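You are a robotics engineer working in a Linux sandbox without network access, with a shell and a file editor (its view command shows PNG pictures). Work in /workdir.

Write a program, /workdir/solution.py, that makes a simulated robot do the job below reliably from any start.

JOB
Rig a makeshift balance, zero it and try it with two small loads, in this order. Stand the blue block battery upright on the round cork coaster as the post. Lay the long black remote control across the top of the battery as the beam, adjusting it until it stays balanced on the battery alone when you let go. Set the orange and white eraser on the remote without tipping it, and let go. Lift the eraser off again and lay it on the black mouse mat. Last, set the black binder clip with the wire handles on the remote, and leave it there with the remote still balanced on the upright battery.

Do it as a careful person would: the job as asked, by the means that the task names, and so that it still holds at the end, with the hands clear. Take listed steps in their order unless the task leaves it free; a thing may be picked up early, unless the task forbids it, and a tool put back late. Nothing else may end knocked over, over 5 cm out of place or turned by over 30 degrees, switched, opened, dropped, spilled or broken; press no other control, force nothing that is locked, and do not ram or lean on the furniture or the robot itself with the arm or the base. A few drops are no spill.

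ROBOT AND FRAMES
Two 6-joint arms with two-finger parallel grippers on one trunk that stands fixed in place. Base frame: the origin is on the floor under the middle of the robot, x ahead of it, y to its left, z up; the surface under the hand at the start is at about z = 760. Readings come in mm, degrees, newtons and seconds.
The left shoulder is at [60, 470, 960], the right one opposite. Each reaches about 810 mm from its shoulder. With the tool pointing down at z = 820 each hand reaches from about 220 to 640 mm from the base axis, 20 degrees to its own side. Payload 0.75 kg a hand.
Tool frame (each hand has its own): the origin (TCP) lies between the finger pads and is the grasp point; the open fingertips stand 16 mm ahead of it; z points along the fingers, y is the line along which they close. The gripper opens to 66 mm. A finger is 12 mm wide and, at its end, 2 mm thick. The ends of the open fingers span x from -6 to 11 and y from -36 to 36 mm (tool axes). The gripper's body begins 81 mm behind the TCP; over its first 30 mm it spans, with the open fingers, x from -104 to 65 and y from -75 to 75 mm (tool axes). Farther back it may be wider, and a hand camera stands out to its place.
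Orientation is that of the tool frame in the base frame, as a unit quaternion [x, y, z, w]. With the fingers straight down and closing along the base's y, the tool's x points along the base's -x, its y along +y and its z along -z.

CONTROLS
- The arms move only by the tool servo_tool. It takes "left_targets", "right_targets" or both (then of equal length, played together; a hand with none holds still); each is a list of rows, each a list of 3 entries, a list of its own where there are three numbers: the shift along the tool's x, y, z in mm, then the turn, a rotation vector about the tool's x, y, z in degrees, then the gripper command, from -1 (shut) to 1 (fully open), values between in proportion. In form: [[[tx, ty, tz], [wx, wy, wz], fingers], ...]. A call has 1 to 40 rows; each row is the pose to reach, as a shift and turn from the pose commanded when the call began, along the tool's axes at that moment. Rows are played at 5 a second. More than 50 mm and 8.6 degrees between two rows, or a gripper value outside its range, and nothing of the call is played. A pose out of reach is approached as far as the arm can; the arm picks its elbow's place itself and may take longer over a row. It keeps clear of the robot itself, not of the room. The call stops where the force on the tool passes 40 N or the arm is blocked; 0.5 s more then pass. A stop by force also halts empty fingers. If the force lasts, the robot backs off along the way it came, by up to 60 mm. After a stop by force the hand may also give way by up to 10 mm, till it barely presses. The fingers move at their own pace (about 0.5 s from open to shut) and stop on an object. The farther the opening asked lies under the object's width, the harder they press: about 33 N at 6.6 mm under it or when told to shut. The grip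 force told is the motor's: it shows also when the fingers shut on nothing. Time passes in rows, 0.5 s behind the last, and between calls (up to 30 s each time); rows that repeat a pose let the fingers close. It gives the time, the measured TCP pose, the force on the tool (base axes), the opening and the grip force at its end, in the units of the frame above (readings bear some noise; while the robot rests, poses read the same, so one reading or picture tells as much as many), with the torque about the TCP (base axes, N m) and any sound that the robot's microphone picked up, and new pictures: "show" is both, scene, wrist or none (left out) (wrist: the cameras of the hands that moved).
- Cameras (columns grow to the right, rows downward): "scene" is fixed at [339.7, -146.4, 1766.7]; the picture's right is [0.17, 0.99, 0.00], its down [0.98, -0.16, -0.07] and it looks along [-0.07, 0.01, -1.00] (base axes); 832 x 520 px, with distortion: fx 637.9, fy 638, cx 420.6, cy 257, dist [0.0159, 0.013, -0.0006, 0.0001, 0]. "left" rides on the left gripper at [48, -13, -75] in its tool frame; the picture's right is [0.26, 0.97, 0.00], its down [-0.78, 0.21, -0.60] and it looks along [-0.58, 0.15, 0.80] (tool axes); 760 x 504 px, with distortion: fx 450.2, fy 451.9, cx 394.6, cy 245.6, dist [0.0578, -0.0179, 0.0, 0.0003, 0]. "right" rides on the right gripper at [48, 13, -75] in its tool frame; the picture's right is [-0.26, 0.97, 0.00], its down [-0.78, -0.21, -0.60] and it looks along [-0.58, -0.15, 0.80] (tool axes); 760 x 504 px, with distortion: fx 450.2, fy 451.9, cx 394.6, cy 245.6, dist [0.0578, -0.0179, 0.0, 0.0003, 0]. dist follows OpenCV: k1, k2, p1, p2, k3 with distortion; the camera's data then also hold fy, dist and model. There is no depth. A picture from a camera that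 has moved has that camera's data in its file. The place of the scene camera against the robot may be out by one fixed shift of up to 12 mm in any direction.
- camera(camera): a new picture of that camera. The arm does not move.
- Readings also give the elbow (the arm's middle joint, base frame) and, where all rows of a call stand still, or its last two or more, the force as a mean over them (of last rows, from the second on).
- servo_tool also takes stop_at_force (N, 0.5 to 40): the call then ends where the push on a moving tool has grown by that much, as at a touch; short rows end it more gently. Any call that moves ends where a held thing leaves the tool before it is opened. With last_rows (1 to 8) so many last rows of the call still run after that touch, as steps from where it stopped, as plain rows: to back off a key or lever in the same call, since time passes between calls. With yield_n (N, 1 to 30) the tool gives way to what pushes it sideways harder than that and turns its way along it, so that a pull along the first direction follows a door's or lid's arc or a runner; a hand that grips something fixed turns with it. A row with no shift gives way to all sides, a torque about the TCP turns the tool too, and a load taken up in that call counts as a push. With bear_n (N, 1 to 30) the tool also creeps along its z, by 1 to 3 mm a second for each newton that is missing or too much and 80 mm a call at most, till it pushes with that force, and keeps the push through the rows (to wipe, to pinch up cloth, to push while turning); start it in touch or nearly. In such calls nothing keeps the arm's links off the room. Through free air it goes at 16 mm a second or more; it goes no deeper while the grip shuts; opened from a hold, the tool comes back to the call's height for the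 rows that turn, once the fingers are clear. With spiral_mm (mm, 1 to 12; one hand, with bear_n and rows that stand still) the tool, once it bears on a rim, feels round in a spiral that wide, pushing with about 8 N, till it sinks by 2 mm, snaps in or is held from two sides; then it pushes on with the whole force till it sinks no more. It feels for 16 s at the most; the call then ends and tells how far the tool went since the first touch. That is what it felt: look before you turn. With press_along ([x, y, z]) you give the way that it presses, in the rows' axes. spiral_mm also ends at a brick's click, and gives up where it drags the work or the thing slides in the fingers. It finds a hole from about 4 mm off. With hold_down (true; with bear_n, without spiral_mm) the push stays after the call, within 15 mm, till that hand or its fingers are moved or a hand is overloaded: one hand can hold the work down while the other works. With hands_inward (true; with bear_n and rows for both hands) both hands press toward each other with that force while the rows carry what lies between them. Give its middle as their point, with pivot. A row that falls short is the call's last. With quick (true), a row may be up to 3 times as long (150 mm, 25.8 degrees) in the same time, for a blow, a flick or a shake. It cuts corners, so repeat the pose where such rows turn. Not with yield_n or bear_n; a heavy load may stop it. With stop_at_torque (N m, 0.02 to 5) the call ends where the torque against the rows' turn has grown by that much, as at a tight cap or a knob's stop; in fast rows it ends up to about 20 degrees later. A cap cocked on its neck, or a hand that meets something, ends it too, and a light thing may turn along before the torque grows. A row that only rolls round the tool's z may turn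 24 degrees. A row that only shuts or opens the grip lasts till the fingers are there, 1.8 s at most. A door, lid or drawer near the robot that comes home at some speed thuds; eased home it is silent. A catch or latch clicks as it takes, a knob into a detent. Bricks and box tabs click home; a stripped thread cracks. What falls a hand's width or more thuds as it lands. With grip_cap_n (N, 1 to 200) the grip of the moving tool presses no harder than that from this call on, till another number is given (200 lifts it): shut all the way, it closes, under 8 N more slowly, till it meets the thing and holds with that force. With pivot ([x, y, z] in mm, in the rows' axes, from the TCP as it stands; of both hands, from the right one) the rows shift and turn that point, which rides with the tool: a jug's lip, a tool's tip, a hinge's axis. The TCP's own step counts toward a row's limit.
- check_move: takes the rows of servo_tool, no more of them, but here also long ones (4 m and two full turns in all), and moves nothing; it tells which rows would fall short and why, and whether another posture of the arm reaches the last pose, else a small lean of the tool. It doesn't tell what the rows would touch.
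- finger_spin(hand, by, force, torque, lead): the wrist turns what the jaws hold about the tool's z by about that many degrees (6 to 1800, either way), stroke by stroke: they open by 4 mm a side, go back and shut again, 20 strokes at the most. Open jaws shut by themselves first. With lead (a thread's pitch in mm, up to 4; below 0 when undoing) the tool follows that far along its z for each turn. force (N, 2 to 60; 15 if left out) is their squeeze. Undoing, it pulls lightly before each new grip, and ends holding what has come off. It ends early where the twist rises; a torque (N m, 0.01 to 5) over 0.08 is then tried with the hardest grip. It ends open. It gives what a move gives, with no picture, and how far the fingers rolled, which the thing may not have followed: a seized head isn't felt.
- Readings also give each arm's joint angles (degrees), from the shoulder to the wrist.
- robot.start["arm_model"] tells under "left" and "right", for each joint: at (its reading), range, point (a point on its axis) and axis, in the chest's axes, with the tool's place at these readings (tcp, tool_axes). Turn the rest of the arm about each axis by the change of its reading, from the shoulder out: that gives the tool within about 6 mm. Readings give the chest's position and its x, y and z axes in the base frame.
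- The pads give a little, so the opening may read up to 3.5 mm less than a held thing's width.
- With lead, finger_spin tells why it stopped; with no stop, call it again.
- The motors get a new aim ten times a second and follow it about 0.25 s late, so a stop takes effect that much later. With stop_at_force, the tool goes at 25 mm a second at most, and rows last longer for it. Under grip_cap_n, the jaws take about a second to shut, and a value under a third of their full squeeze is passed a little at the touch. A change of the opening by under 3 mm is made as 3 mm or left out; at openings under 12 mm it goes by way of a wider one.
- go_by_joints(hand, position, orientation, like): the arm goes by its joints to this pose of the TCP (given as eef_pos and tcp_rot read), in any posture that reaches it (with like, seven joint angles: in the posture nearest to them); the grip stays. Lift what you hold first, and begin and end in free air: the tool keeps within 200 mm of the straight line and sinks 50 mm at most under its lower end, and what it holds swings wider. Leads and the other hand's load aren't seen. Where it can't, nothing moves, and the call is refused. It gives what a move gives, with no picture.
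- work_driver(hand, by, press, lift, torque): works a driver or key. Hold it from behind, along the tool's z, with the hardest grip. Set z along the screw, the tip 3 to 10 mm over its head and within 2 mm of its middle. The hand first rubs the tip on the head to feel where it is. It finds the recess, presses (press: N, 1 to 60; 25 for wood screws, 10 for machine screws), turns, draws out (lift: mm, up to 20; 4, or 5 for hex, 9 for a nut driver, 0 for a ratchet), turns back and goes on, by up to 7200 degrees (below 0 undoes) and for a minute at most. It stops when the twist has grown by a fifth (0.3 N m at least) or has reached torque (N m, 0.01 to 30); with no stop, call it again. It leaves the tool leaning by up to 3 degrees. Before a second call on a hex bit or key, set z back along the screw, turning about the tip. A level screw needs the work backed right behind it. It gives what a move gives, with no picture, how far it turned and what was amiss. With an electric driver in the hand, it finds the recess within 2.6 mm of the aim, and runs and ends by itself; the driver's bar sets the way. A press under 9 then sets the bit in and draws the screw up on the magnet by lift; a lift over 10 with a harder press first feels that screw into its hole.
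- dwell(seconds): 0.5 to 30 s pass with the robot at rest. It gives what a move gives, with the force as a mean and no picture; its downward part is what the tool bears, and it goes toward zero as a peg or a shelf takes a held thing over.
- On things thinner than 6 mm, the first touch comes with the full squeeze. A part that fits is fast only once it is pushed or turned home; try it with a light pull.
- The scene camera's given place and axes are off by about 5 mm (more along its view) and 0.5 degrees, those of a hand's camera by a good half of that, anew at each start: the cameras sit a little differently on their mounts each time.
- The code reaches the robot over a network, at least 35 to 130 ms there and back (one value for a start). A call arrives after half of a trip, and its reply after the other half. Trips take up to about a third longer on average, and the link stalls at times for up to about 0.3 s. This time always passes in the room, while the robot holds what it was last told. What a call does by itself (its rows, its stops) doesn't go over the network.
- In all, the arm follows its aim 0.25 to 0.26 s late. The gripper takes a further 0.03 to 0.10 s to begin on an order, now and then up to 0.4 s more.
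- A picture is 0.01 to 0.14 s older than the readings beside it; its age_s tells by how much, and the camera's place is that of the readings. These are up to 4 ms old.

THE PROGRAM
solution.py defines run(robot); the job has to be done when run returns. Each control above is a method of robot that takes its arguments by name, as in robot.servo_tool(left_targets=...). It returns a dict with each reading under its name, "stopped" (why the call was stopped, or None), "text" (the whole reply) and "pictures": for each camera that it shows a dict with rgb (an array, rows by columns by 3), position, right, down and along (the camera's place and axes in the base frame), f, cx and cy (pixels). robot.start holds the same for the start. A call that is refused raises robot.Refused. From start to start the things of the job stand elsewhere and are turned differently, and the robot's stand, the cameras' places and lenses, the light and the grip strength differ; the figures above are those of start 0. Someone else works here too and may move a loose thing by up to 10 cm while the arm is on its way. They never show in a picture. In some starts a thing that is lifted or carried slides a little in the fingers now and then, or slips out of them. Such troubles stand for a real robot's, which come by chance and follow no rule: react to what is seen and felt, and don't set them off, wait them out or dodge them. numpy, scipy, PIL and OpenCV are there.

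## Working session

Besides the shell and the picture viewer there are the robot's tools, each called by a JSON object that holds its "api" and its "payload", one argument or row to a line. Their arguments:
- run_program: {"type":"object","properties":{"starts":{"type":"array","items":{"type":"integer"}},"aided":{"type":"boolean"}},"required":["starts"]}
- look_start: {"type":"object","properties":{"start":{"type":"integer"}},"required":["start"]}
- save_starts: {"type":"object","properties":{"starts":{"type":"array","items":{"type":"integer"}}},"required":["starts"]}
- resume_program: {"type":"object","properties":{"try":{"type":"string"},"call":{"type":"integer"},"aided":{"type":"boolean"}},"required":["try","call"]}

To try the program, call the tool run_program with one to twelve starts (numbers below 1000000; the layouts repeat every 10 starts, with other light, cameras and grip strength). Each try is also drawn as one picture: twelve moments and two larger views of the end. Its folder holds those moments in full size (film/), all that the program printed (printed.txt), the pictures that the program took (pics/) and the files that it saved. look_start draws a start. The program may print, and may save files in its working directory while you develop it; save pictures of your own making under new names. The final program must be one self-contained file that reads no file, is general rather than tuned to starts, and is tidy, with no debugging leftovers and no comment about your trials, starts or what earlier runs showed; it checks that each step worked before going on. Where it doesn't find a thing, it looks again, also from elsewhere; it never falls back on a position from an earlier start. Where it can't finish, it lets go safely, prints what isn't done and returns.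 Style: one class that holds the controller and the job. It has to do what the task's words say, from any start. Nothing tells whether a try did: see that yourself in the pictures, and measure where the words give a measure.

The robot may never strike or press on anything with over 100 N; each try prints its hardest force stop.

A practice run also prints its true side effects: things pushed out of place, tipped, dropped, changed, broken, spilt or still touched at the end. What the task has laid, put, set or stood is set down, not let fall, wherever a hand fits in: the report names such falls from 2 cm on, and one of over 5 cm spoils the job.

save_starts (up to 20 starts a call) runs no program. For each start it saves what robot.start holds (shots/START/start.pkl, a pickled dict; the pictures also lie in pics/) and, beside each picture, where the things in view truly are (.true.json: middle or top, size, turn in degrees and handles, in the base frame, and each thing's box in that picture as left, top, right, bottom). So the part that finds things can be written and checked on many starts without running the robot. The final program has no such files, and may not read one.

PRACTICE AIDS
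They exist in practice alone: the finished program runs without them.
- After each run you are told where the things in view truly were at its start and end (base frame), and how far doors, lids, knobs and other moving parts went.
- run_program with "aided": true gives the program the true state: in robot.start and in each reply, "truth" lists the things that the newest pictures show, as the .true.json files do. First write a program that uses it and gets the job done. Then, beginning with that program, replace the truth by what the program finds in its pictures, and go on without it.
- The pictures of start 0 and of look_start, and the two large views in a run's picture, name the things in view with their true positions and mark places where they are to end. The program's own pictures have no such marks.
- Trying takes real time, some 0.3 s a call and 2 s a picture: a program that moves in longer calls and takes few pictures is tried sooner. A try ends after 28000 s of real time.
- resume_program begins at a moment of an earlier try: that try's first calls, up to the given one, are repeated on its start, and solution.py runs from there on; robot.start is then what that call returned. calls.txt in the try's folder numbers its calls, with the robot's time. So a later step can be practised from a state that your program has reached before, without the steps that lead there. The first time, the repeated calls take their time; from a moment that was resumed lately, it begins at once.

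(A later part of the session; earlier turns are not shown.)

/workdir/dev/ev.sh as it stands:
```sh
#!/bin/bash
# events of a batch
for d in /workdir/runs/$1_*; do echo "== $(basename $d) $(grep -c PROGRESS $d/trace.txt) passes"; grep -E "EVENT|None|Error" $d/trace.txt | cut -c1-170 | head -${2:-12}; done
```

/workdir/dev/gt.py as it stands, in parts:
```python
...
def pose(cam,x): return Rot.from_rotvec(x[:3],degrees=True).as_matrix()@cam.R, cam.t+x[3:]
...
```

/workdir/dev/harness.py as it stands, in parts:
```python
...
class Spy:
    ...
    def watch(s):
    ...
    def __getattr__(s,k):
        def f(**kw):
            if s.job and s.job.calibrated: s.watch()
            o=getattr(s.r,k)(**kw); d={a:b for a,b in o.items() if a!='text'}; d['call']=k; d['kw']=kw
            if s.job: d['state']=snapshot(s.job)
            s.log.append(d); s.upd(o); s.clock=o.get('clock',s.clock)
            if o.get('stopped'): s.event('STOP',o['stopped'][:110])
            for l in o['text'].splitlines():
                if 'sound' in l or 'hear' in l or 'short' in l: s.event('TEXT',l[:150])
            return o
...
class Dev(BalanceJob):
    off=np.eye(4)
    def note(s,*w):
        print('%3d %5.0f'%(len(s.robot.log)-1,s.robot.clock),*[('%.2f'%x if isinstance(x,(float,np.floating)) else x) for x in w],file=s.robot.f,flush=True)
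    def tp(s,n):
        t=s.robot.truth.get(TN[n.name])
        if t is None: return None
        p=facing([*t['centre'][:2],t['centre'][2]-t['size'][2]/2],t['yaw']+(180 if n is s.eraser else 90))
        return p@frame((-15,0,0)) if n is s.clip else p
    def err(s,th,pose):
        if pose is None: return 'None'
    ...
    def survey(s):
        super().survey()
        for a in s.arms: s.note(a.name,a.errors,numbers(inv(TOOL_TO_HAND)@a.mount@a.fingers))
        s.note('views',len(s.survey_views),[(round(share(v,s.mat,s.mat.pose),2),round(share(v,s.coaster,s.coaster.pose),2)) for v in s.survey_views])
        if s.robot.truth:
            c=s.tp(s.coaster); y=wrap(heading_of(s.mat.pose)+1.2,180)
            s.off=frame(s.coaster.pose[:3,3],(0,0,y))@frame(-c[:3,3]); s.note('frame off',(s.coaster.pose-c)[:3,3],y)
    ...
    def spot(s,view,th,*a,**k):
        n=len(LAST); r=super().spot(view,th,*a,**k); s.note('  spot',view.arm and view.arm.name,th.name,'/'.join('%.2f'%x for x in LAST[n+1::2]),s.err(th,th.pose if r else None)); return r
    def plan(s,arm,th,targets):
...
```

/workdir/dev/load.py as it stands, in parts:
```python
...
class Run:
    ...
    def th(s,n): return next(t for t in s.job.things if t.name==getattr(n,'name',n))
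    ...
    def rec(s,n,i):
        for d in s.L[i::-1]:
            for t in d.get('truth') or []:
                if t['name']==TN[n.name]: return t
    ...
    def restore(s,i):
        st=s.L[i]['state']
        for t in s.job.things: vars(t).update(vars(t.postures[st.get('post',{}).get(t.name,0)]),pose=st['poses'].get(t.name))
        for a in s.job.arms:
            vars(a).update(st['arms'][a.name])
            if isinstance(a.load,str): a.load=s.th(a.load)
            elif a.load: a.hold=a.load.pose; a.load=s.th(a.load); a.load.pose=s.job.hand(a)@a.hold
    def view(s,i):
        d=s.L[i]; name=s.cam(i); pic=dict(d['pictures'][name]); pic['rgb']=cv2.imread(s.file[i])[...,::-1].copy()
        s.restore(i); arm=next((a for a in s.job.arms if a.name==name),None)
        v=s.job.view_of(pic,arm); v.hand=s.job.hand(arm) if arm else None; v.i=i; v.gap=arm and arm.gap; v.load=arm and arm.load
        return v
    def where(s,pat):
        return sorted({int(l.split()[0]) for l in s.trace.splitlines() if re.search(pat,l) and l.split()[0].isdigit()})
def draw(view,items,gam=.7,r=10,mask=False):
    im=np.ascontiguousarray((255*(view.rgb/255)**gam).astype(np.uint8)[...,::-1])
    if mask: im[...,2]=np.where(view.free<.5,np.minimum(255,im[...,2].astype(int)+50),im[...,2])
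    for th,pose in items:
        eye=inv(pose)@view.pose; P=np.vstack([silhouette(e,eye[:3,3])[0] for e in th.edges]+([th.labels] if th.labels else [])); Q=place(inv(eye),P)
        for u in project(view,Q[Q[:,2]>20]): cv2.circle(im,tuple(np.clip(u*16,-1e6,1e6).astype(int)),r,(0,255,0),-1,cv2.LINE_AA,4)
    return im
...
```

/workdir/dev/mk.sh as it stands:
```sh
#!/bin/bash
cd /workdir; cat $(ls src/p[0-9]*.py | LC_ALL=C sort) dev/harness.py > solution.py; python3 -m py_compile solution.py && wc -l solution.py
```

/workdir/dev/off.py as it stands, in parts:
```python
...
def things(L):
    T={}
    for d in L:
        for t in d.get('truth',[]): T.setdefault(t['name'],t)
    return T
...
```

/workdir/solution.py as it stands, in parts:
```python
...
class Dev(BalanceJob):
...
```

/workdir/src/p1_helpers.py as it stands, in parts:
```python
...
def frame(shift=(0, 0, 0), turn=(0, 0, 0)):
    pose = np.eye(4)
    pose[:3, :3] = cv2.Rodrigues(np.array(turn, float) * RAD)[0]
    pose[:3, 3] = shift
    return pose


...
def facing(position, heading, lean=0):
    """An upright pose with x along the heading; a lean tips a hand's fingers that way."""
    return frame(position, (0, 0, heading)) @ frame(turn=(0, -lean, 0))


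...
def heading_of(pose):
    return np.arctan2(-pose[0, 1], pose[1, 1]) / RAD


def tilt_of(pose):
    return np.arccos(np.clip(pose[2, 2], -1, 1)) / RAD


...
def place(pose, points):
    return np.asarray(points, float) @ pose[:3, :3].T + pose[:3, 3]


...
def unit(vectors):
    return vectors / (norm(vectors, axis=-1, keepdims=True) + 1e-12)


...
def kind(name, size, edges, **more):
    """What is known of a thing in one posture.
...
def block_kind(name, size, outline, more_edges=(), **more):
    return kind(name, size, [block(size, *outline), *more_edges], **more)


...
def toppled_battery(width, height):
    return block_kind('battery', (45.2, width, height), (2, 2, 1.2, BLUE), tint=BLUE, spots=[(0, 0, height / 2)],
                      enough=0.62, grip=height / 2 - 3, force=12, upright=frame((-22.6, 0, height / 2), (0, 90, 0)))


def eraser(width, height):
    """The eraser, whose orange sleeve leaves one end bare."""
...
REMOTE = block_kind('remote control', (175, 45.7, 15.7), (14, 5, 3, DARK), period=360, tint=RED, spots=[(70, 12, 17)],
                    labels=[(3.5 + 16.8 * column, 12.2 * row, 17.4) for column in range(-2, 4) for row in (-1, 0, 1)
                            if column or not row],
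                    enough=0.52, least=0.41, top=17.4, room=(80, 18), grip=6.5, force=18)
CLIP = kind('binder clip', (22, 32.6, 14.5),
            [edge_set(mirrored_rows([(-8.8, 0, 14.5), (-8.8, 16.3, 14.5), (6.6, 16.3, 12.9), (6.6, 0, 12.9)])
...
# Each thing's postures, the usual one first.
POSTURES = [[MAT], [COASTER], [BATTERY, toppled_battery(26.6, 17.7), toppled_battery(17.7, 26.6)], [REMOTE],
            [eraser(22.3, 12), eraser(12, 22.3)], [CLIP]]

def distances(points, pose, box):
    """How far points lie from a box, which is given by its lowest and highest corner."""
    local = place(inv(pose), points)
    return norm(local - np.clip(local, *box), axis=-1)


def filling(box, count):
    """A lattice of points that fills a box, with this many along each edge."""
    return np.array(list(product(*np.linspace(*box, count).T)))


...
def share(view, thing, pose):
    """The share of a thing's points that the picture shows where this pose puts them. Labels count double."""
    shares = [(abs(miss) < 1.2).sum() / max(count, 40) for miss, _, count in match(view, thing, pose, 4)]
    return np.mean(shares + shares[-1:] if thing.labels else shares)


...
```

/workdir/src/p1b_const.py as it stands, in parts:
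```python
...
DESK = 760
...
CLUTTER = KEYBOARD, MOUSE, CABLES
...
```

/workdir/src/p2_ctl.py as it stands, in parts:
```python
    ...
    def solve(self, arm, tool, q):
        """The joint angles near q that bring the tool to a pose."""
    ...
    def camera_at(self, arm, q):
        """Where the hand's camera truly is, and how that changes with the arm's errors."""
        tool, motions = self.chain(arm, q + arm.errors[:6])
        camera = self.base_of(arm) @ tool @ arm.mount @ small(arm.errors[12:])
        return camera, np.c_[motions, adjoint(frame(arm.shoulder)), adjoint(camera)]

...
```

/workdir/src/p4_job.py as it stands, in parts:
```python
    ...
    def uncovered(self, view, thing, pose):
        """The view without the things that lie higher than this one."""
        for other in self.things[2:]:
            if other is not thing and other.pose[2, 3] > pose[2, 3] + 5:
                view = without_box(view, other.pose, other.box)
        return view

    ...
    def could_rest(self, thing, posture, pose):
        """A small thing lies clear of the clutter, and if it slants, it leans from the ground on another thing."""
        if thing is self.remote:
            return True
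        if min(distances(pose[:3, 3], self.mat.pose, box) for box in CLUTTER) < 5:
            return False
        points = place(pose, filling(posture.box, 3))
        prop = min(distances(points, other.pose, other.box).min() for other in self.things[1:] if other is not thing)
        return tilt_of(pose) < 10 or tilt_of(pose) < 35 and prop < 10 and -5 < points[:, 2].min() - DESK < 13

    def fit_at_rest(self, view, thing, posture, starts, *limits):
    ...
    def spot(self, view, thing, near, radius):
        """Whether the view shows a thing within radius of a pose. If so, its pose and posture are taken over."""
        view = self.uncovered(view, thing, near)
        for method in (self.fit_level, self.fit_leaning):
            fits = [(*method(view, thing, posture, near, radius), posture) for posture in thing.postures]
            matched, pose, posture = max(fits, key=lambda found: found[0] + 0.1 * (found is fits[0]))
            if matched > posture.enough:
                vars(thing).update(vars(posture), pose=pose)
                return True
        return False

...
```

```bash
cd /workdir; sed -n '18,85p' runs/026_start150/trace.txt | cut -c1-200; dev/ev.sh 026 12 | grep -v "spot right remote"
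```

```text
 55   132 plan battery 0.00 cost 0 lean 15 heading 0>35 strain 0 0
 55   132 plan battery 0.00 cost 0 lean 15 heading 0>35 strain 0 0
 59   143   measure right battery 0.99 at [ 413.9 -179.1  763.1] 1 tilt 0.1 | true-est [ 2.4  0.5 -0.1] yaw -1 tilt 0
 64   152   measure right battery 0.92 at [ 414.1 -179.2  762.6] 1 tilt 0.2 | true-est [ 2.2  0.6  0.4] yaw -0 tilt 0
 67   158   load battery gap 25.90 loose 0.81 at [ 413.8 -179.4  778.0] 1 tilt 0.2 | true-est [ 2.5  0.8  1.0] yaw -1 tilt 0
 67   158      tight 0.82
 70   166   load battery gap 25.90 loose 0.85 at [435.4 -60.9 785.2] 35 tilt 0.5 | true-est [ 2.6  1.1 -2.2] yaw -0 tilt 1
 70   166      tight 0.82
 70   166   measure right coaster 0.88 at [435.6 -60.5 762.6] -4 tilt 0.0 | true-est [ 0.2  2.0  0.4] yaw 4 tilt 0
 88   185 touch 13 steps [ 0.1 -0.7  4.2] > [ 2.1  0.0  2.5]
 89   185   load battery gap 25.90 loose 0.85 at [437.4 -59.2 771.1] 34 tilt 0.1 | true-est [ 2.0  1.9 -2.1] yaw -0 tilt 1
 89   185      tight 0.80
 89   185   measure right coaster 0.82 at [436.6 -59.3 762.7] -5 tilt 0.0 | true-est [ 0.2  1.8  0.3] yaw 5 tilt 0
 95   198   spot right battery 0.52 at [438.3 -58.3 768.8] 34 tilt 0.1 | true-est [ 0.7  1.6  0.1] yaw -0 tilt 0
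 95   198 PROGRESS 2
 97   208 plan remote control 0.00 cost 12 lean 27 heading -94>-56 strain 0 0
100   218   measure left battery 0.92 at [437.6 -56.8 768.6] 34 tilt 0.1 | true-est [ 0.4  0.1  0.4] yaw -0 tilt 0
103   227   spot left remote control  at [ 294.5  168.8  760.0] -95 tilt 0.0 | true-est [-0.4  0.8  0.5] yaw -0 tilt 0
103   227 plan remote control 0.00 cost 12 lean 27 heading -95>-56 strain 0 0
106   238   measure left remote control 0.88 at [ 294.3  167.1  760.1] -95 tilt 0.0 | true-est [-2.0  0.9  0.4] yaw 0 tilt 0
111   247   measure left remote control 0.89 at [ 294.5  167.5  760.9] -95 tilt 0.1 | true-est [-1.7  0.7 -0.4] yaw 0 tilt 0
121   255 touch 10 steps [ 0.4 -0.4  2.2] > [-0.0 -1.2 -0.7]
124   260   load remote control gap 45.60 loose 0.83 at [ 293.3  168.2  775.5] -95 tilt 0.5 | true-est [-1.0  1.0 -1.0] yaw 0 tilt 0
124   260      tight 0.84
131   287   load remote control gap 45.60 loose 0.79 at [438.8 -56.2 834.9] -55 tilt 0.2 | true-est [-0.5  0.5 -0.4] yaw -0 tilt 0
131   287      tight 0.77
132   287   measure right battery 0.87 at [439.9 -57.2 768.5] 31 tilt 0.1 | true-est [-1.3  1.6  0.5] yaw 3 tilt 0
144   300 touch 10 steps [-0.5  0.2  3.9] > [ 0.9  0.5  0.8]
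145   300   load remote control gap 45.60 loose 0.81 at [438.6 -57.3 817.9] -55 tilt 0.2 | true-est [-1.0 -0.1 -0.4] yaw 0 tilt 0
145   300      tight 0.76
146   300   measure right battery 1.00 at [440.3 -57.4 768.4] 30 tilt 0.1 | true-est [-2.1  1.1  0.6] yaw 4 tilt 0
152   320   spot right remote control  at [439.3 -56.9 816.8] -55 tilt 0.0 | true-est [-1.1 -0.9  0.7] yaw 0 tilt 0
152   320 PROGRESS 3
154   326   spot right eraser 0.47 at [336.2 -48.0 763.3] 90 tilt 0.0 | true-est [-0.8  0.3 -0.4] yaw -0 tilt 0
154   326 plan eraser 0.00 cost 0 lean 15 heading 90>35 strain 0 0
154   326 plan eraser 0.00 cost 0 lean 15 heading 90>35 strain 0 0
157   337   measure right eraser 0.88 at [337.5 -49.2 763.2] 90 tilt 0.1 | true-est [ 0.4  1.6 -0.2] yaw -0 tilt 0
170   358   measure right eraser 0.85 at [337.5 -49.4 763.2] 91 tilt 0.2 | true-est [ 0.7  1.6 -0.2] yaw -0 tilt 0
173   363   load eraser gap 21.40 loose 0.92 at [338.1 -50.3 779.0] 90 tilt 0.1 | true-est [ 1.5  1.2 -0.1] yaw -0 tilt 0
173   363      tight 0.91
EVENT 175 373s STOP stopped in row 23 (right hand): the held thing left the tool; the commanded pose is now the measured one
175   373 clear hands
EVENT 175 373s MOVED remote control [-63.0 -37.0 -46.0] tilt 0>154 yaw -145.0>34.0 at [369.0, -95.0, 780.0]
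EVENT 175 373s SLID eraser [-98.0  41.0 -67.0] tilt 0>180 yaw -90.0>36.0 at [319.0, -92.0, 769.0]
181   391   spot right remote control 0.41 None
183   412   spot right remote control 0.43 None
187   439   spot right remote control 0.34 None
189   458   spot right remote control 0.47 None
191   474   spot right remote control 0.48 None
193   489   spot right remote control 0.47 None
195   506   spot right remote control 0.32 None
197   521   spot right remote control 0.25 None
199   538   spot right remote control 0.32 None
201   552   spot right remote control 0.45 None
203   571   spot right remote control 0.47 None
205   587   spot right remote control 0.26 None
207   603   spot right remote control 0.34 None
209   621   spot right remote control 0.39 None
211   640   spot right remote control 0.36 None
211   640 clear hands
216   667   spot right remote control 0.39 None
218   684   spot right remote control 0.39 None
222   707   spot right remote control 0.36 None
224   724   spot right remote control 0.38 None
226   737   spot right remote control 0.56 None
228   750   spot right remote control 0.47 None
230   764   spot right remote control 0.33 None
232   780   spot right remote control 0.30 None
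== 026_start100 7 passes
EVENT 52 128s MOVED mouse mat [ 7.0  1.0 -0.0] tilt 0>0 yaw -91.0>-91.0 at [421.0, -143.0, 761.0]
EVENT 52 128s MOVED coaster [ 7.0  1.0 -0.0] tilt 0>0 yaw -90.0>-90.0 at [430.0, -60.0, 766.0]
EVENT 52 128s MOVED battery [ 7.0  1.0 -0.0] tilt 0>0 yaw -90.0>-90.0 at [410.0, -180.0, 787.0]
EVENT 52 128s MOVED remote control [ 7.0  1.0 -0.0] tilt 0>0 yaw 175.0>175.0 at [290.0, 168.0, 769.0]
EVENT 52 128s MOVED eraser [ 7.0  1.0 -0.0] tilt 0>0 yaw -90.0>-90.0 at [330.0, -50.0, 769.0]
EVENT 52 128s MOVED binder clip [ 7.0  1.0 -0.0] tilt 0>0 yaw 0.0>0.0 at [330.0, -160.0, 771.0]
EVENT 72 172s refit battery [-0.0  0.2 -3.2  0.2 -0.8 -0.3]
EVENT 77 181s SLID battery [-1.0  2.0 -3.0] tilt 0>0 yaw -91.0>-49.0 at [430.0, -58.0, 797.0]
EVENT 133 297s SLID remote control [-1.0 -0.0 -6.0] tilt 0>0 yaw 175.0>-139.0 at [429.0, -57.0, 828.0]
EVENT 160 332s refit remote control [-0.6  0.1 -5.3 -0.1  0.3  0.3]
== 026_start150 4 passes
EVENT 50 122s MOVED mouse mat [ 6.0  1.0 -0.0] tilt 0>0 yaw -91.0>-91.0 at [421.0, -143.0, 761.0]
EVENT 50 122s MOVED coaster [ 6.0  1.0 -0.0] tilt 0>0 yaw -90.0>-90.0 at [430.0, -60.0, 766.0]
EVENT 50 122s MOVED battery [ 6.0  1.0 -0.0] tilt 0>0 yaw -90.0>-90.0 at [410.0, -180.0, 787.0]
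EVENT 50 122s MOVED remote control [ 5.0  1.0 -0.0] tilt 0>0 yaw 175.0>175.0 at [290.0, 168.0, 769.0]
EVENT 50 122s MOVED eraser [ 6.0  1.0 -0.0] tilt 0>0 yaw -90.0>-90.0 at [330.0, -50.0, 769.0]
EVENT 50 122s MOVED binder clip [ 6.0  1.0 -0.0] tilt 0>0 yaw 0.0>0.0 at [330.0, -160.0, 771.0]
EVENT 175 373s STOP stopped in row 23 (right hand): the held thing left the tool; the commanded pose is now the measured one
EVENT 175 373s MOVED remote control [-63.0 -37.0 -46.0] tilt 0>154 yaw -145.0>34.0 at [369.0, -95.0, 780.0]
EVENT 175 373s SLID eraser [-98.0  41.0 -67.0] tilt 0>180 yaw -90.0>36.0 at [319.0, -92.0, 769.0]
== 026_start151 7 passes
EVENT 115 255s SLID remote control [-1.0 -0.0 -5.0] tilt 0>1 yaw 5.0>5.0 at [271.0, 205.0, 779.0]
EVENT 116 255s refit remote control [ 0.1 -0.2 -4.3  0.1  0.2  0.0]
== 026_start153 7 passes
EVENT 51 122s MOVED mouse mat [ 4.0  3.0 -0.0] tilt 0>0 yaw -91.0>-91.0 at [421.0, -143.0, 761.0]
EVENT 51 122s MOVED coaster [ 3.0  3.0 -0.0] tilt 0>0 yaw -90.0>-90.0 at [430.0, -60.0, 766.0]
EVENT 51 122s MOVED battery [ 4.0  3.0 -0.0] tilt 0>0 yaw -90.0>-90.0 at [410.0, -180.0, 787.0]
EVENT 51 122s MOVED binder clip [ 4.0  2.0 -0.0] tilt 0>0 yaw 0.0>0.0 at [330.0, -160.0, 771.0]
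== 026_start154 9 passes
EVENT 72 170s refit battery [ 0.6  0.2 -3.4  0.2 -0.7 -0.2]
EVENT 218 453s refit eraser [ 0.2 -0.4 -3.2 -0.2 -1.0 -0.8]
EVENT 251 513s MOVED binder clip [  0.0 -84.0  -0.0] tilt 0>0 yaw 0.0>0.0 at [332.0, -195.0, 771.0]
252   513   measure right binder clip 0.00 None
EVENT 282 592s STOP stopped in row 8 (right hand): the held thing left the tool; the commanded pose is now the measured one
EVENT 282 592s SLID binder clip [-29.0   0.0 -53.0] tilt 0>0 yaw 0.0>1.0 at [331.0, -195.0, 771.0]
EVENT 326 704s SLID binder clip [-1.0  4.0 -0.0] tilt 0>4 yaw 0.0>126.0 at [419.0, -21.0, 841.0]
== 026_start155 7 passes
EVENT 50 121s MOVED mouse mat [ 5.0  3.0  0.0] tilt 0>0 yaw -91.0>-91.0 at [471.0, -93.0, 761.0]
EVENT 50 121s MOVED coaster [ 5.0  3.0  0.0] tilt 0>0 yaw -90.0>-90.0 at [480.0, -10.0, 766.0]
EVENT 50 121s MOVED battery [ 6.0  3.0  0.0] tilt 0>0 yaw -90.0>-90.0 at [460.0, -130.0, 787.0]
EVENT 50 121s MOVED remote control [ 5.0  2.0  0.0] tilt 0>0 yaw -179.0>-179.0 at [336.0, 164.0, 769.0]
EVENT 50 121s MOVED eraser [ 5.0  2.0  0.0] tilt 0>0 yaw -90.0>-90.0 at [380.0, 0.0, 769.0]
EVENT 50 121s MOVED binder clip [ 6.0  2.0  0.0] tilt 0>0 yaw 0.0>0.0 at [380.0, -110.0, 771.0]
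EVENT 208 436s refit eraser [ 2.2 -0.4 -1.4 -0.1 -0.6 -0.6]
```

```bash
cd /workdir; cat > dev/t_150.py <<'E'
exec(open('/workdir/dev/load.py').read())
R=Run('026_start150'); j=R.job
for i in range(172,181):
    d=R.L[i]; kw=d.get('kw',{}); rows=kw.get('right_targets')
    print(i,d['call'],rows and len(rows),d.get('clock'),d.get('right_eef_pos'),d.get('right_finger_gap'),d.get('right_contact_force'),d.get('stopped'), {k:v for k,v in d.items() if 'sound' in k})
    if rows and i in (174,175):
        R.restore(i); a=j.right
        for k,r in enumerate(rows):
            tool=a.command@frame(r[0],r[1]); h=j.camera_at(a,j.solve(a,tool,a.q))[0]@a.fingers; e=h@a.hold
            if k%3==0 or k>=len(rows)-2: print('    ',k+1,e[:3,3].round(),round(heading_of(e)))
v=R.view(181); v2=R.view(173)
cv2.imwrite('/workdir/pics/x.png',np.vstack([draw(v2,[]),draw(v,[])]))
E
python3 dev/t_150.py; grep -n "175\|174" runs/026_start150/calls.txt | head -5 | cut -c1-300
```

```text
172 servo_tool 10 363.1 [330.7, -52.4, 797.8] 21.4 [3.0, 3.6, -3.7] None {}
173 camera None None None None None None {}
174 servo_tool 16 367.4 [331.7, -52.2, 870.0] 21.4 [0.1, -2.0, -2.9] None {}
     1 [343.00 -44.00 798.00] 90
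     4 [343.00 -44.00 810.00] 90
     7 [342.00 -45.00 836.00] 90
     10 [342.00 -46.00 862.00] 90
     13 [341.00 -46.00 873.00] 90
     15 [341.00 -46.00 873.00] 90
     16 [340.00 -48.00 862.00] 90
175 servo_tool 40 373.3 [399.7, -54.6, 873.2] 0.0 [-0.8, 0.1, -0.3] stopped in row 23 (right hand): the held thing left the tool; the commanded pose is now the measured one {}
     1 [341.00 -49.00 856.00] 90
     4 [343.00 -49.00 854.00] 89
     7 [348.00 -49.00 854.00] 86
     10 [356.00 -50.00 855.00] 82
     13 [367.00 -51.00 855.00] 76
     16 [378.00 -52.00 855.00] 70
     19 [391.00 -53.00 855.00] 62
     22 [404.00 -54.00 855.00] 55
     25 [416.00 -55.00 855.00] 48
     28 [427.00 -55.00 855.00] 43
     31 [435.00 -56.00 855.00] 38
     34 [440.00 -56.00 855.00] 36
     37 [441.00 -56.00 855.00] 35
     39 [441.00 -56.00 855.00] 35
     40 [441.00 -55.00 864.00] 35
176 servo_tool None 374.9 [399.7, -54.6, 873.2] 0.0 [-0.5, -0.3, -1.0] None {}
177 servo_tool 7 376.8 [399.6, -54.5, 873.2] 0.0 [-0.6, 0.1, -0.1] None {}
178 servo_tool 9 379.2 [399.8, -54.2, 902.3] 0.0 [2.3, 1.4, -3.9] None {}
179 servo_tool 30 385.9 [166.7, -295.0, 979.7] 66.0 [0.8, 4.1, -0.6] None {}
180 servo_tool 24 391.4 [357.5, -111.8, 996.1] 66.0 [-10.1, -11.6, -6.0] None {}
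75:75 174.8 s servo_tool
76:76 175.6 s servo_tool
174:174 367.4 s servo_tool
175:175 373.3 s servo_tool
373:373 1745.6 s servo_tool
```

View /workdir/pics/x.png

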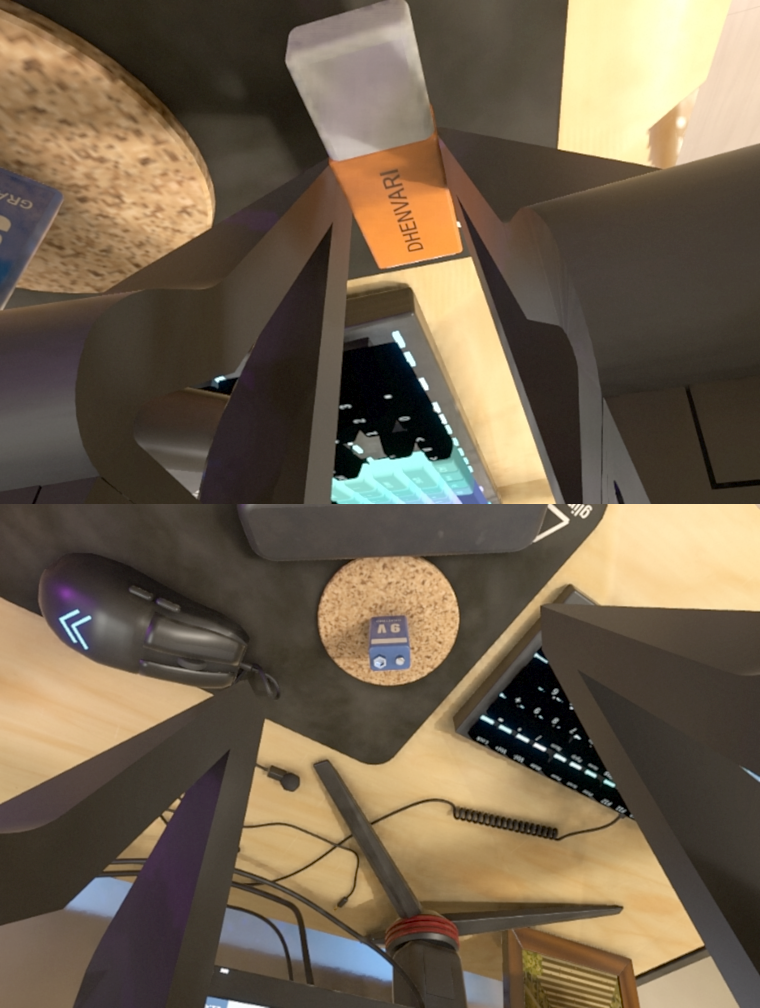

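```bash
cd /workdir; cat > dev/t_down.py <<'E'
exec(open('/workdir/dev/load.py').read())
R=Run('026_start150'); j=R.job; th=j.remote
DOWN_R=block_kind('remote control',(175,45.7,17.4),(14,5,3,None),enough=.6,room=(80,18),grip=7.5,force=18)
W=R.where('spot right remote control.*None')[:15]; ims=[]
for i in W:
    v=R.view(i); rec=R.rec(th,i); c=place(R.off,rec['centre']); t0=time.time()
    near=facing(place(v.hand,-(120+.4*th.size[0])*unit(inv(v.arm.fingers)[:3,3])),0)
    u=j.uncovered(v,th,near); F=[m(u,th,DOWN_R,near,110) for m in (j.fit_level,j.fit_leaning)]
    print(i,'off %.0f'%norm((c-near[:3,3])[:2]),' | '.join('%.2f e%s t%.0f'%(share(u,DOWN_R,p),(place(p,DOWN_R.size*(0,0,.5))-c).round(),tilt_of(p)) for m,p in F),'%.1fs'%(time.time()-t0),flush=True)
    ims.append(cv2.resize(draw(u,[(DOWN_R,F[1][1])],r=20),(380,252)))
ims.append(ims[0]*0)
cv2.imwrite('/workdir/pics/x.png',np.vstack([np.hstack(ims[k:k+4]) for k in range(0,16,4)]))
E
python3 dev/t_down.py
```

```text
181 off 74 0.49 e[94.00 81.00 -8.00] t0 | 0.64 e[ 104.00  145.00   53.00] t25 8.7s
183 off 75 0.54 e[ 62.00  42.00  46.00] t0 | 0.81 e[-5.00  3.00 17.00] t37 7.8s
187 off 89 0.50 e[ 1.00  0.00 -8.00] t0 | 0.87 e[ 5.00  4.00 -6.00] t25 7.0s
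189 off 157 0.41 e[158.00 -22.00  -8.00] t0 | 0.62 e[ 193.00   38.00   13.00] t26 6.8s
191 off 153 0.46 e[141.00 197.00 -11.00] t0 | 0.64 e[ 117.00  164.00   29.00] t22 7.1s
193 off 115 0.59 e[ 70.00 207.00 -12.00] t0 | 0.75 e[ 100.00  231.00    1.00] t48 6.8s
195 off 47 0.56 e[ 4.00 82.00 -8.00] t0 | 0.88 e[-0.00  1.00  1.00] t27 6.6s
197 off 44 0.50 e[ 0.00 -1.00 -8.00] t0 | 0.92 e[-4.00 -0.00  5.00] t28 6.7s
199 off 117 0.48 e[155.00  11.00  -8.00] t0 | 0.78 e[ 185.00   36.00   57.00] t32 6.4s
201 off 150 0.49 e[213.00  39.00 -11.00] t0 | 0.81 e[ 194.00   37.00   53.00] t34 6.5s
203 off 102 0.29 e[162.00 -65.00  -8.00] t0 | 0.67 e[ 108.00  138.00   44.00] t22 6.0s
205 off 32 0.55 e[88.00 80.00 -8.00] t0 | 0.89 e[ 0.00  1.00  1.00] t26 6.4s
207 off 58 0.47 e[-64.00 -36.00  -8.00] t0 | 0.87 e[-1.00  1.00  0.00] t26 6.6s
209 off 125 0.33 e[  77.00 -182.00   -8.00] t0 | 0.64 e[  32.00 -222.00   20.00] t18 6.6s
211 off 158 0.58 e[  53.00 -230.00  -11.00] t0 | 0.99 e[  28.00 -222.00   17.00] t7 6.4s
```

View /workdir/pics/x.png

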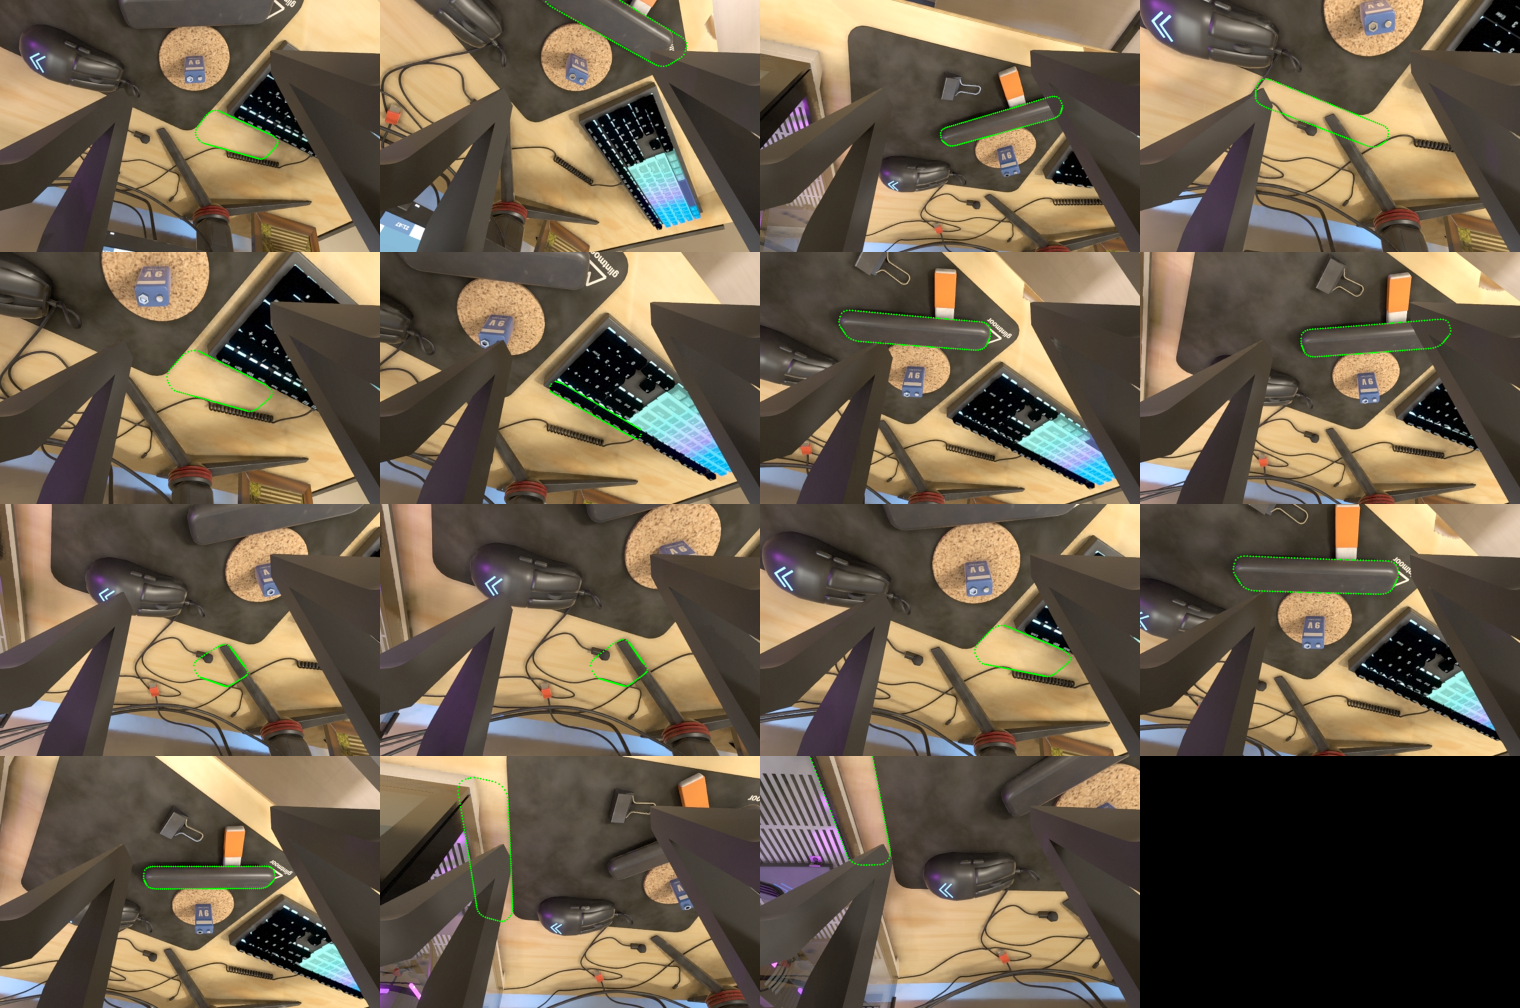

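```bash
cd /workdir; python3 - <<'E'
def sub(f,a,b):
    s=open(f).read(); assert s.count(a)==1,(f,a,s.count(a)); open(f,'w').write(s.replace(a,b))
sub('src/p1_helpers.py',"""CLIP = kind('binder clip'""","""UPTURNED_REMOTE = block_kind('remote control', (175, 45.7, 17.4), (14, 5, 6, None),
                             enough=0.72, room=(80, 18), grip=7.5, force=18)
CLIP = kind('binder clip'""")
sub('src/p1_helpers.py',"""toppled_battery(17.7, 26.6)], [REMOTE],
            [eraser(22.3, 12)""","""toppled_battery(17.7, 26.6)],
            [REMOTE, UPTURNED_REMOTE], [eraser(22.3, 12)""")
sub('src/p4_job.py','''        """A small thing lies clear of the clutter, and if it slants, it leans from the ground on another thing."""
        if thing is self.remote:
            return True
        if min(distances(pose[:3, 3], self.mat.pose, box) for box in CLUTTER) < 5:
            return False
        points = place(pose, filling(posture.box, 3))
        prop = min(distances(points, other.pose, other.box).min() for other in self.things[1:] if other is not thing)
        return tilt_of(pose) < 10 or tilt_of(pose) < 35 and prop < 10 and -5 < points[:, 2].min() - DESK < 13
''','''        """Whether a thing could stay in this pose: level, or leaning from the ground on another thing.

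        Clutter is easily taken for a thing, unless that has labels.
        """
        if posture.labels:
            return True
        if min(distances(pose[:3, 3], self.mat.pose, box) for box in CLUTTER) < 5:
            return False
        points = place(pose, filling(posture.box, 3))
        prop = min(distances(points, other.pose, other.box).min() for other in self.things[1:] if other is not thing)
        height = points[:, 2].min() - DESK
        if tilt_of(pose) < 10:
            return -5 < height < 13 or height > 45 and prop < 10
        return -5 < height < 13 and tilt_of(pose) < 35 and prop < 10
''')
sub('src/p4_job.py','''key=lambda found: found[0] + 0.1 * (found is fits[0]))''','''key=lambda found: found[0] - found[2].enough + 0.1 * (found is fits[0]))''')
E
cat > dev/t_down2.py <<'E'
exec(open('/workdir/dev/load.py').read())
R=Run('026_start150'); j=R.job; th=j.remote
W=R.where('spot right remote control.*None')[int(sys.argv[1]):int(sys.argv[2])]
for i in W:
    v=R.view(i); rec=R.rec(th,i); c=place(R.off,rec['centre']); t0=time.time()
    near=facing(place(v.hand,-(120+.4*th.size[0])*unit(inv(v.arm.fingers)[:3,3])),0)
    ok=j.spot(v,th,near,110)
    print(i,'off %.0f'%norm((c-near[:3,3])[:2]),ok and '%.2f e%s t%.0f'%(share(v,th,th.pose),(place(th.pose,th.size*(0,0,.5))-c).round(),tilt_of(th.pose)),'%.1fs'%(time.time()-t0),flush=True)
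E
python3 dev/t_down2.py 0 15 > /tmp/f1.txt & python3 dev/t_down2.py 15 30 > /tmp/f2.txt; wait; cat /tmp/f1.txt /tmp/f2.txt; cat dev/mkres.py; awk 'length($0)>120{print FILENAME":"FNR": "length($0)}' src/*.py
```

```text
181 off 74 False 21.1s
183 off 75 False 24.2s
187 off 89 0.87 e[-5.00  3.00  4.00] t27 17.3s
189 off 157 False 19.4s
191 off 153 False 19.1s
193 off 115 False 17.7s
195 off 47 0.87 e[-0.00  1.00  1.00] t27 19.4s
197 off 44 0.88 e[ 3.00  2.00 -6.00] t24 18.9s
199 off 117 False 16.8s
201 off 150 False 20.2s
203 off 102 False 19.8s
205 off 32 0.85 e[ 0.00  1.00  0.00] t26 23.0s
207 off 58 0.89 e[-2.00  1.00  1.00] t26 19.2s
209 off 125 False 18.5s
211 off 158 False 23.0s
216 off 72 False 24.7s
218 off 73 False 21.9s
222 off 92 0.88 e[-8.00  3.00  5.00] t27 17.8s
224 off 156 False 21.6s
226 off 154 False 21.2s
228 off 117 False 18.0s
230 off 47 0.87 e[-0.00  1.00  1.00] t27 21.1s
232 off 45 0.86 e[-2.00 -0.00  3.00] t27 20.1s
234 off 117 False 22.1s
236 off 150 False 23.4s
238 off 102 False 23.0s
240 off 32 0.85 e[ 0.00  0.00  0.00] t27 22.4s
242 off 58 0.89 e[-1.00  1.00  1.00] t26 17.4s
244 off 125 False 18.1s
246 off 159 False 17.8s
import sys,pickle,base64
run,k=sys.argv[1],int(sys.argv[2])
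L=pickle.load(open(run+'/log.pkl','rb')); last={}
for d in L[:k+1]: last.update({a:b for a,b in d.items() if a not in('pictures','text','truth')})
print('RES=pickle.loads(__import__("base64").b64decode(%r))'%base64.b64encode(pickle.dumps(last)))
print('''
def resume(robot,cal,grip):
    st=dict(RES); st.update(robot.start); robot.start=st
    x=Z(robot,cal); x.cmd=RES['cmd']; x.grip={h:w/33.-1 for h,w in grip.items()}; return x
''')
```

```bash
cd /workdir; python3 - <<'E'
s=open('dev/harness.py').read()
s=s.replace("if s.job and s.job.calibrated: s.watch()","if s.job and s.job.calibrated and s.job.ready: s.watch()")
s=s.replace("    off=np.eye(4)\n","    off=np.eye(4); ready=False\n")
s=s.replace("        super().survey()\n","        super().survey(); s.ready=True\n")
s=s.replace("""        n=len(LAST); r=super().spot(view,th,*a,**k); s.note('  spot',view.arm and view.arm.name,th.name,'/'.join('%.2f'%x for x in LAST[n+1::2])""","""        n=len(LAST); r=super().spot(view,th,*a,**k); s.note('  spot',view.arm and view.arm.name,th.name,'/'.join('%.2f'%x for x in LAST[n:])""")
open('dev/harness.py','w').write(s)
E
dev/mk.sh
```

```text
1440 solution.py
```

{"api": "run_program", "payload": {
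  "starts": [150],
  "aided": true
}}

```text
start 150: the program ran to its end; ended at 586 s after 282 calls; force stops 0; side effects: none; picture: runs/027_start150/film.png
truly, at the start (base frame, mm): block battery middle [410.0, -180.0, 787.0], turned -90.0 degrees; coaster middle [430.0, -60.0, 766.0], turned -90.0 degrees; remote control middle [290.0, 168.0, 769.0], turned 175.0 degrees; eraser middle [330.0, -50.0, 769.0], turned -90.0 degrees; mouse mat middle [421.0, -143.0, 761.0], turned -91.0 degrees; binder clip middle [330.0, -160.0, 771.0], turned 0.0 degrees; number pad enter key middle [370.0, 47.0, 786.0], slid to -0.0 (shut 0.0, open 4.0); number pad dot key middle [360.0, 66.0, 785.0], slid to -0.0 (shut 0.0, open 4.0); number pad three key middle [379.0, 66.0, 786.0], slid to -0.0 (shut 0.0, open 4.0); number pad zero key middle [360.0, 95.0, 785.0], slid to -0.0 (shut 0.0, open 4.0); number pad two key middle [379.0, 85.0, 786.0], slid to -0.0 (shut 0.0, open 4.0); number pad six key middle [398.0, 66.0, 787.0], slid to -0.0 (shut 0.0, open 4.0); number pad plus key middle [408.0, 47.0, 788.0], slid to -0.0 (shut 0.0, open 4.0); number pad one key middle [379.0, 104.0, 786.0], slid to -0.0 (shut 0.0, open 4.0); number pad five key middle [398.0, 85.0, 787.0], slid to -0.0 (shut 0.0, open 4.0); right key middle [359.0, 128.0, 785.0], slid to -0.0 (shut 0.0, open 4.0)
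truly, at the end (base frame, mm): block battery middle [431.0, -60.0, 793.0], turned -57.0 degrees; coaster middle [431.0, -60.0, 766.0], turned -90.0 degrees; remote control middle [431.0, -57.0, 826.0], turned -147.0 degrees; eraser middle [421.0, -186.0, 769.0], turned 179.0 degrees; mouse mat middle [422.0, -142.0, 761.0], turned -91.0 degrees; binder clip middle [442.0, -51.0, 841.0], turned -57.0 degrees; space key middle [358.0, 335.0, 785.0], slid to -0.0 (shut 0.0, open 4.0); second alt key middle [358.0, 264.0, 785.0], slid to -0.0 (shut 0.0, open 4.0); n key middle [377.0, 319.0, 786.0], slid to -0.0 (shut 0.0, open 4.0); m key middle [377.0, 300.0, 786.0], slid to -0.0 (shut 0.0, open 4.0); b key middle [377.0, 338.0, 786.0], slid to -0.0 (shut 0.0, open 4.0); comma key middle [377.0, 281.0, 786.0], slid to -0.0 (shut 0.0, open 4.0); fn key middle [358.0, 240.0, 785.0], slid to -0.0 (shut 0.0, open 4.0); v key middle [376.0, 357.0, 786.0], slid to -0.0 (shut 0.0, open 4.0); dot key middle [377.0, 262.0, 786.0], slid to -0.0 (shut 0.0, open 4.0); j key middle [396.0, 309.0, 787.0], slid to -0.0 (shut 0.0, open 4.0)
truly, parts that move: number pad enter key slides from 0 (shut) to 4 (open) mm: -0 at the start, -0 to -0 on the way, -0 at the end; number pad dot key slides from 0 (shut) to 4 (open) mm: -0 at the start, -0 to -0 on the way, -0 at the end; number pad three key slides from 0 (shut) to 4 (open) mm: -0 at the start, -0 to -0 on the way, -0 at the end; number pad zero key slides from 0 (shut) to 4 (open) mm: -0 at the start, -0 to -0 on the way, -0 at the end; number pad two key slides from 0 (shut) to 4 (open) mm: -0 at the start, -0 to -0 on the way, -0 at the end; number pad six key slides from 0 (shut) to 4 (open) mm: -0 at the start, -0 to -0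 on the way, -0 at the end; number pad plus key slides from 0 (shut) to 4 (open) mm: -0 at the start, -0 to -0 on the way, -0 at the end; number pad one key slides from 0 (shut) to 4 (open) mm: -0 at the start, -0 to -0 on the way, -0 at the end
key 277.9
The job is done.
calls 283 pictures 61 real 559 s events 0
```

```bash
cd /workdir; cat > dev/mkresume.py <<'E'
import sys,pickle,base64
run,k,extra=sys.argv[1],int(sys.argv[2]),sys.argv[3]
L=pickle.load(open('/workdir/runs/'+run+'/log.pkl','rb'))
print('L0,STATE=pickle.loads(__import__("base64").b64decode(%r))'%base64.b64encode(pickle.dumps((L[0],L[k+1]['state']))))
print('''
_init3=Dev.__init__
def init3(s,robot):
    robot.start=L0; robot.log[0]=dict(L0); _init3(s,robot)
    for t in s.things: vars(t).update(vars(t.postures[STATE['post'][t.name]]),pose=STATE['poses'][t.name])
    for a in s.arms:
        vars(a).update(STATE['arms'][a.name]); a.load=next((t for t in s.things if t.name==a.load),None)
    s.calibrated,s.eraser_tried=STATE['flags']; s.ready=True
    c=next(t for t in L0['truth'] if t['name']=='coaster')['centre']; s.off=frame(s.coaster.pose[:3,3]-np.array([c[0],c[1],763.]))
    %s
Dev.__init__=init3
'''%extra)
E
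dev/mk.sh; python3 dev/mkresume.py 026_start150 179 "s.battery.support=s.coaster; s.remote.support=s.battery; s.remote.origin=facing((294.5,167.5,760.9),-95); s.battery.origin=s.eraser.origin=s.eraser.pose" >> solution.py; python3 -m py_compile solution.py; python3 -c "
import pickle; L=pickle.load(open('runs/026_start150/log.pkl','rb')); print([t['name'] for t in L[0]['truth']][:8])"
```

```text
1440 solution.py
['block battery', 'coaster', 'remote control', 'eraser', 'mouse mat', 'binder clip', 'number pad enter key', 'number pad dot key']
```

{"api": "resume_program", "payload": {
  "try": "026_start150",
  "call": 179,
  "aided": true
}}

```text
start 150: the program ran to its end; ended at 1115 s after 318 calls; force stops 0; side effects: none; picture: runs/028_start150/film.png
truly, at the start (base frame, mm): block battery middle [410.0, -180.0, 787.0], turned -90.0 degrees; coaster middle [430.0, -60.0, 766.0], turned -90.0 degrees; remote control middle [290.0, 168.0, 769.0], turned 175.0 degrees; eraser middle [330.0, -50.0, 769.0], turned -90.0 degrees; mouse mat middle [421.0, -143.0, 761.0], turned -91.0 degrees; binder clip middle [330.0, -160.0, 771.0], turned 0.0 degrees; number pad enter key middle [370.0, 47.0, 786.0], slid to -0.0 (shut 0.0, open 4.0); number pad dot key middle [360.0, 66.0, 785.0], slid to -0.0 (shut 0.0, open 4.0); number pad three key middle [379.0, 66.0, 786.0], slid to -0.0 (shut 0.0, open 4.0); number pad zero key middle [360.0, 95.0, 785.0], slid to -0.0 (shut 0.0, open 4.0); number pad two key middle [379.0, 85.0, 786.0], slid to -0.0 (shut 0.0, open 4.0); number pad six key middle [398.0, 66.0, 787.0], slid to -0.0 (shut 0.0, open 4.0); number pad plus key middle [408.0, 47.0, 788.0], slid to -0.0 (shut 0.0, open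 4.0); number pad one key middle [379.0, 104.0, 786.0], slid to -0.0 (shut 0.0, open 4.0); number pad five key middle [398.0, 85.0, 787.0], slid to -0.0 (shut 0.0, open 4.0); right key middle [359.0, 128.0, 785.0], slid to -0.0 (shut 0.0, open 4.0)
truly, at the end (base frame, mm): block battery middle [435.0, -57.0, 793.0], turned -55.0 degrees; coaster middle [434.0, -57.0, 766.0], turned -89.0 degrees; remote control middle [435.0, -56.0, 826.0], turned 34.0 degrees; eraser middle [424.0, -187.0, 769.0], turned 0.0 degrees; mouse mat middle [424.0, -141.0, 761.0], turned -91.0 degrees; binder clip middle [446.0, -48.0, 841.0], turned -56.0 degrees; space key middle [358.0, 335.0, 785.0], slid to -0.0 (shut 0.0, open 4.0); second alt key middle [358.0, 264.0, 785.0], slid to -0.0 (shut 0.0, open 4.0); m key middle [377.0, 300.0, 786.0], slid to -0.0 (shut 0.0, open 4.0); n key middle [377.0, 319.0, 786.0], slid to -0.0 (shut 0.0, open 4.0); comma key middle [377.0, 281.0, 786.0], slid to -0.0 (shut 0.0, open 4.0); b key middle [377.0, 338.0, 786.0], slid to -0.0 (shut 0.0, open 4.0); fn key middle [358.0, 240.0, 785.0], slid to -0.0 (shut 0.0, open 4.0); dot key middle [377.0, 262.0, 786.0], slid to -0.0 (shut 0.0, open 4.0); v key middle [376.0, 357.0, 786.0], slid to -0.0 (shut 0.0, open 4.0); j key middle [396.0, 309.0, 787.0], slid to -0.0 (shut 0.0, open 4.0)
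truly, parts that move: number pad enter key slides from 0 (shut) to 4 (open) mm: -0 at the start, -0 to -0 on the way, -0 at the end; number pad dot key slides from 0 (shut) to 4 (open) mm: -0 at the start, -0 to -0 on the way, -0 at the end; number pad three key slides from 0 (shut) to 4 (open) mm: -0 at the start, -0 to -0 on the way, -0 at the end; number pad zero key slides from 0 (shut) to 4 (open) mm: -0 at the start, -0 to -0 on the way, -0 at the end; number pad two key slides from 0 (shut) to 4 (open) mm: -0 at the start, -0 to -0 on the way, -0 at the end; number pad six key slides from 0 (shut) to 4 (open) mm: -0 at the start, -0 to -0 on the way, -0 at the end; number pad plus key slides from 0 (shut) to 4 (open) mm: -0 at the start, -0 to -0 on the way, -0 at the end; number pad one key slides from 0 (shut) to 4 (open) mm: -0 at the start, -0 to -0 on the way, -0 at the end
key 277.9
The job is done.
calls 319 pictures 54 real 848 s events 15
```

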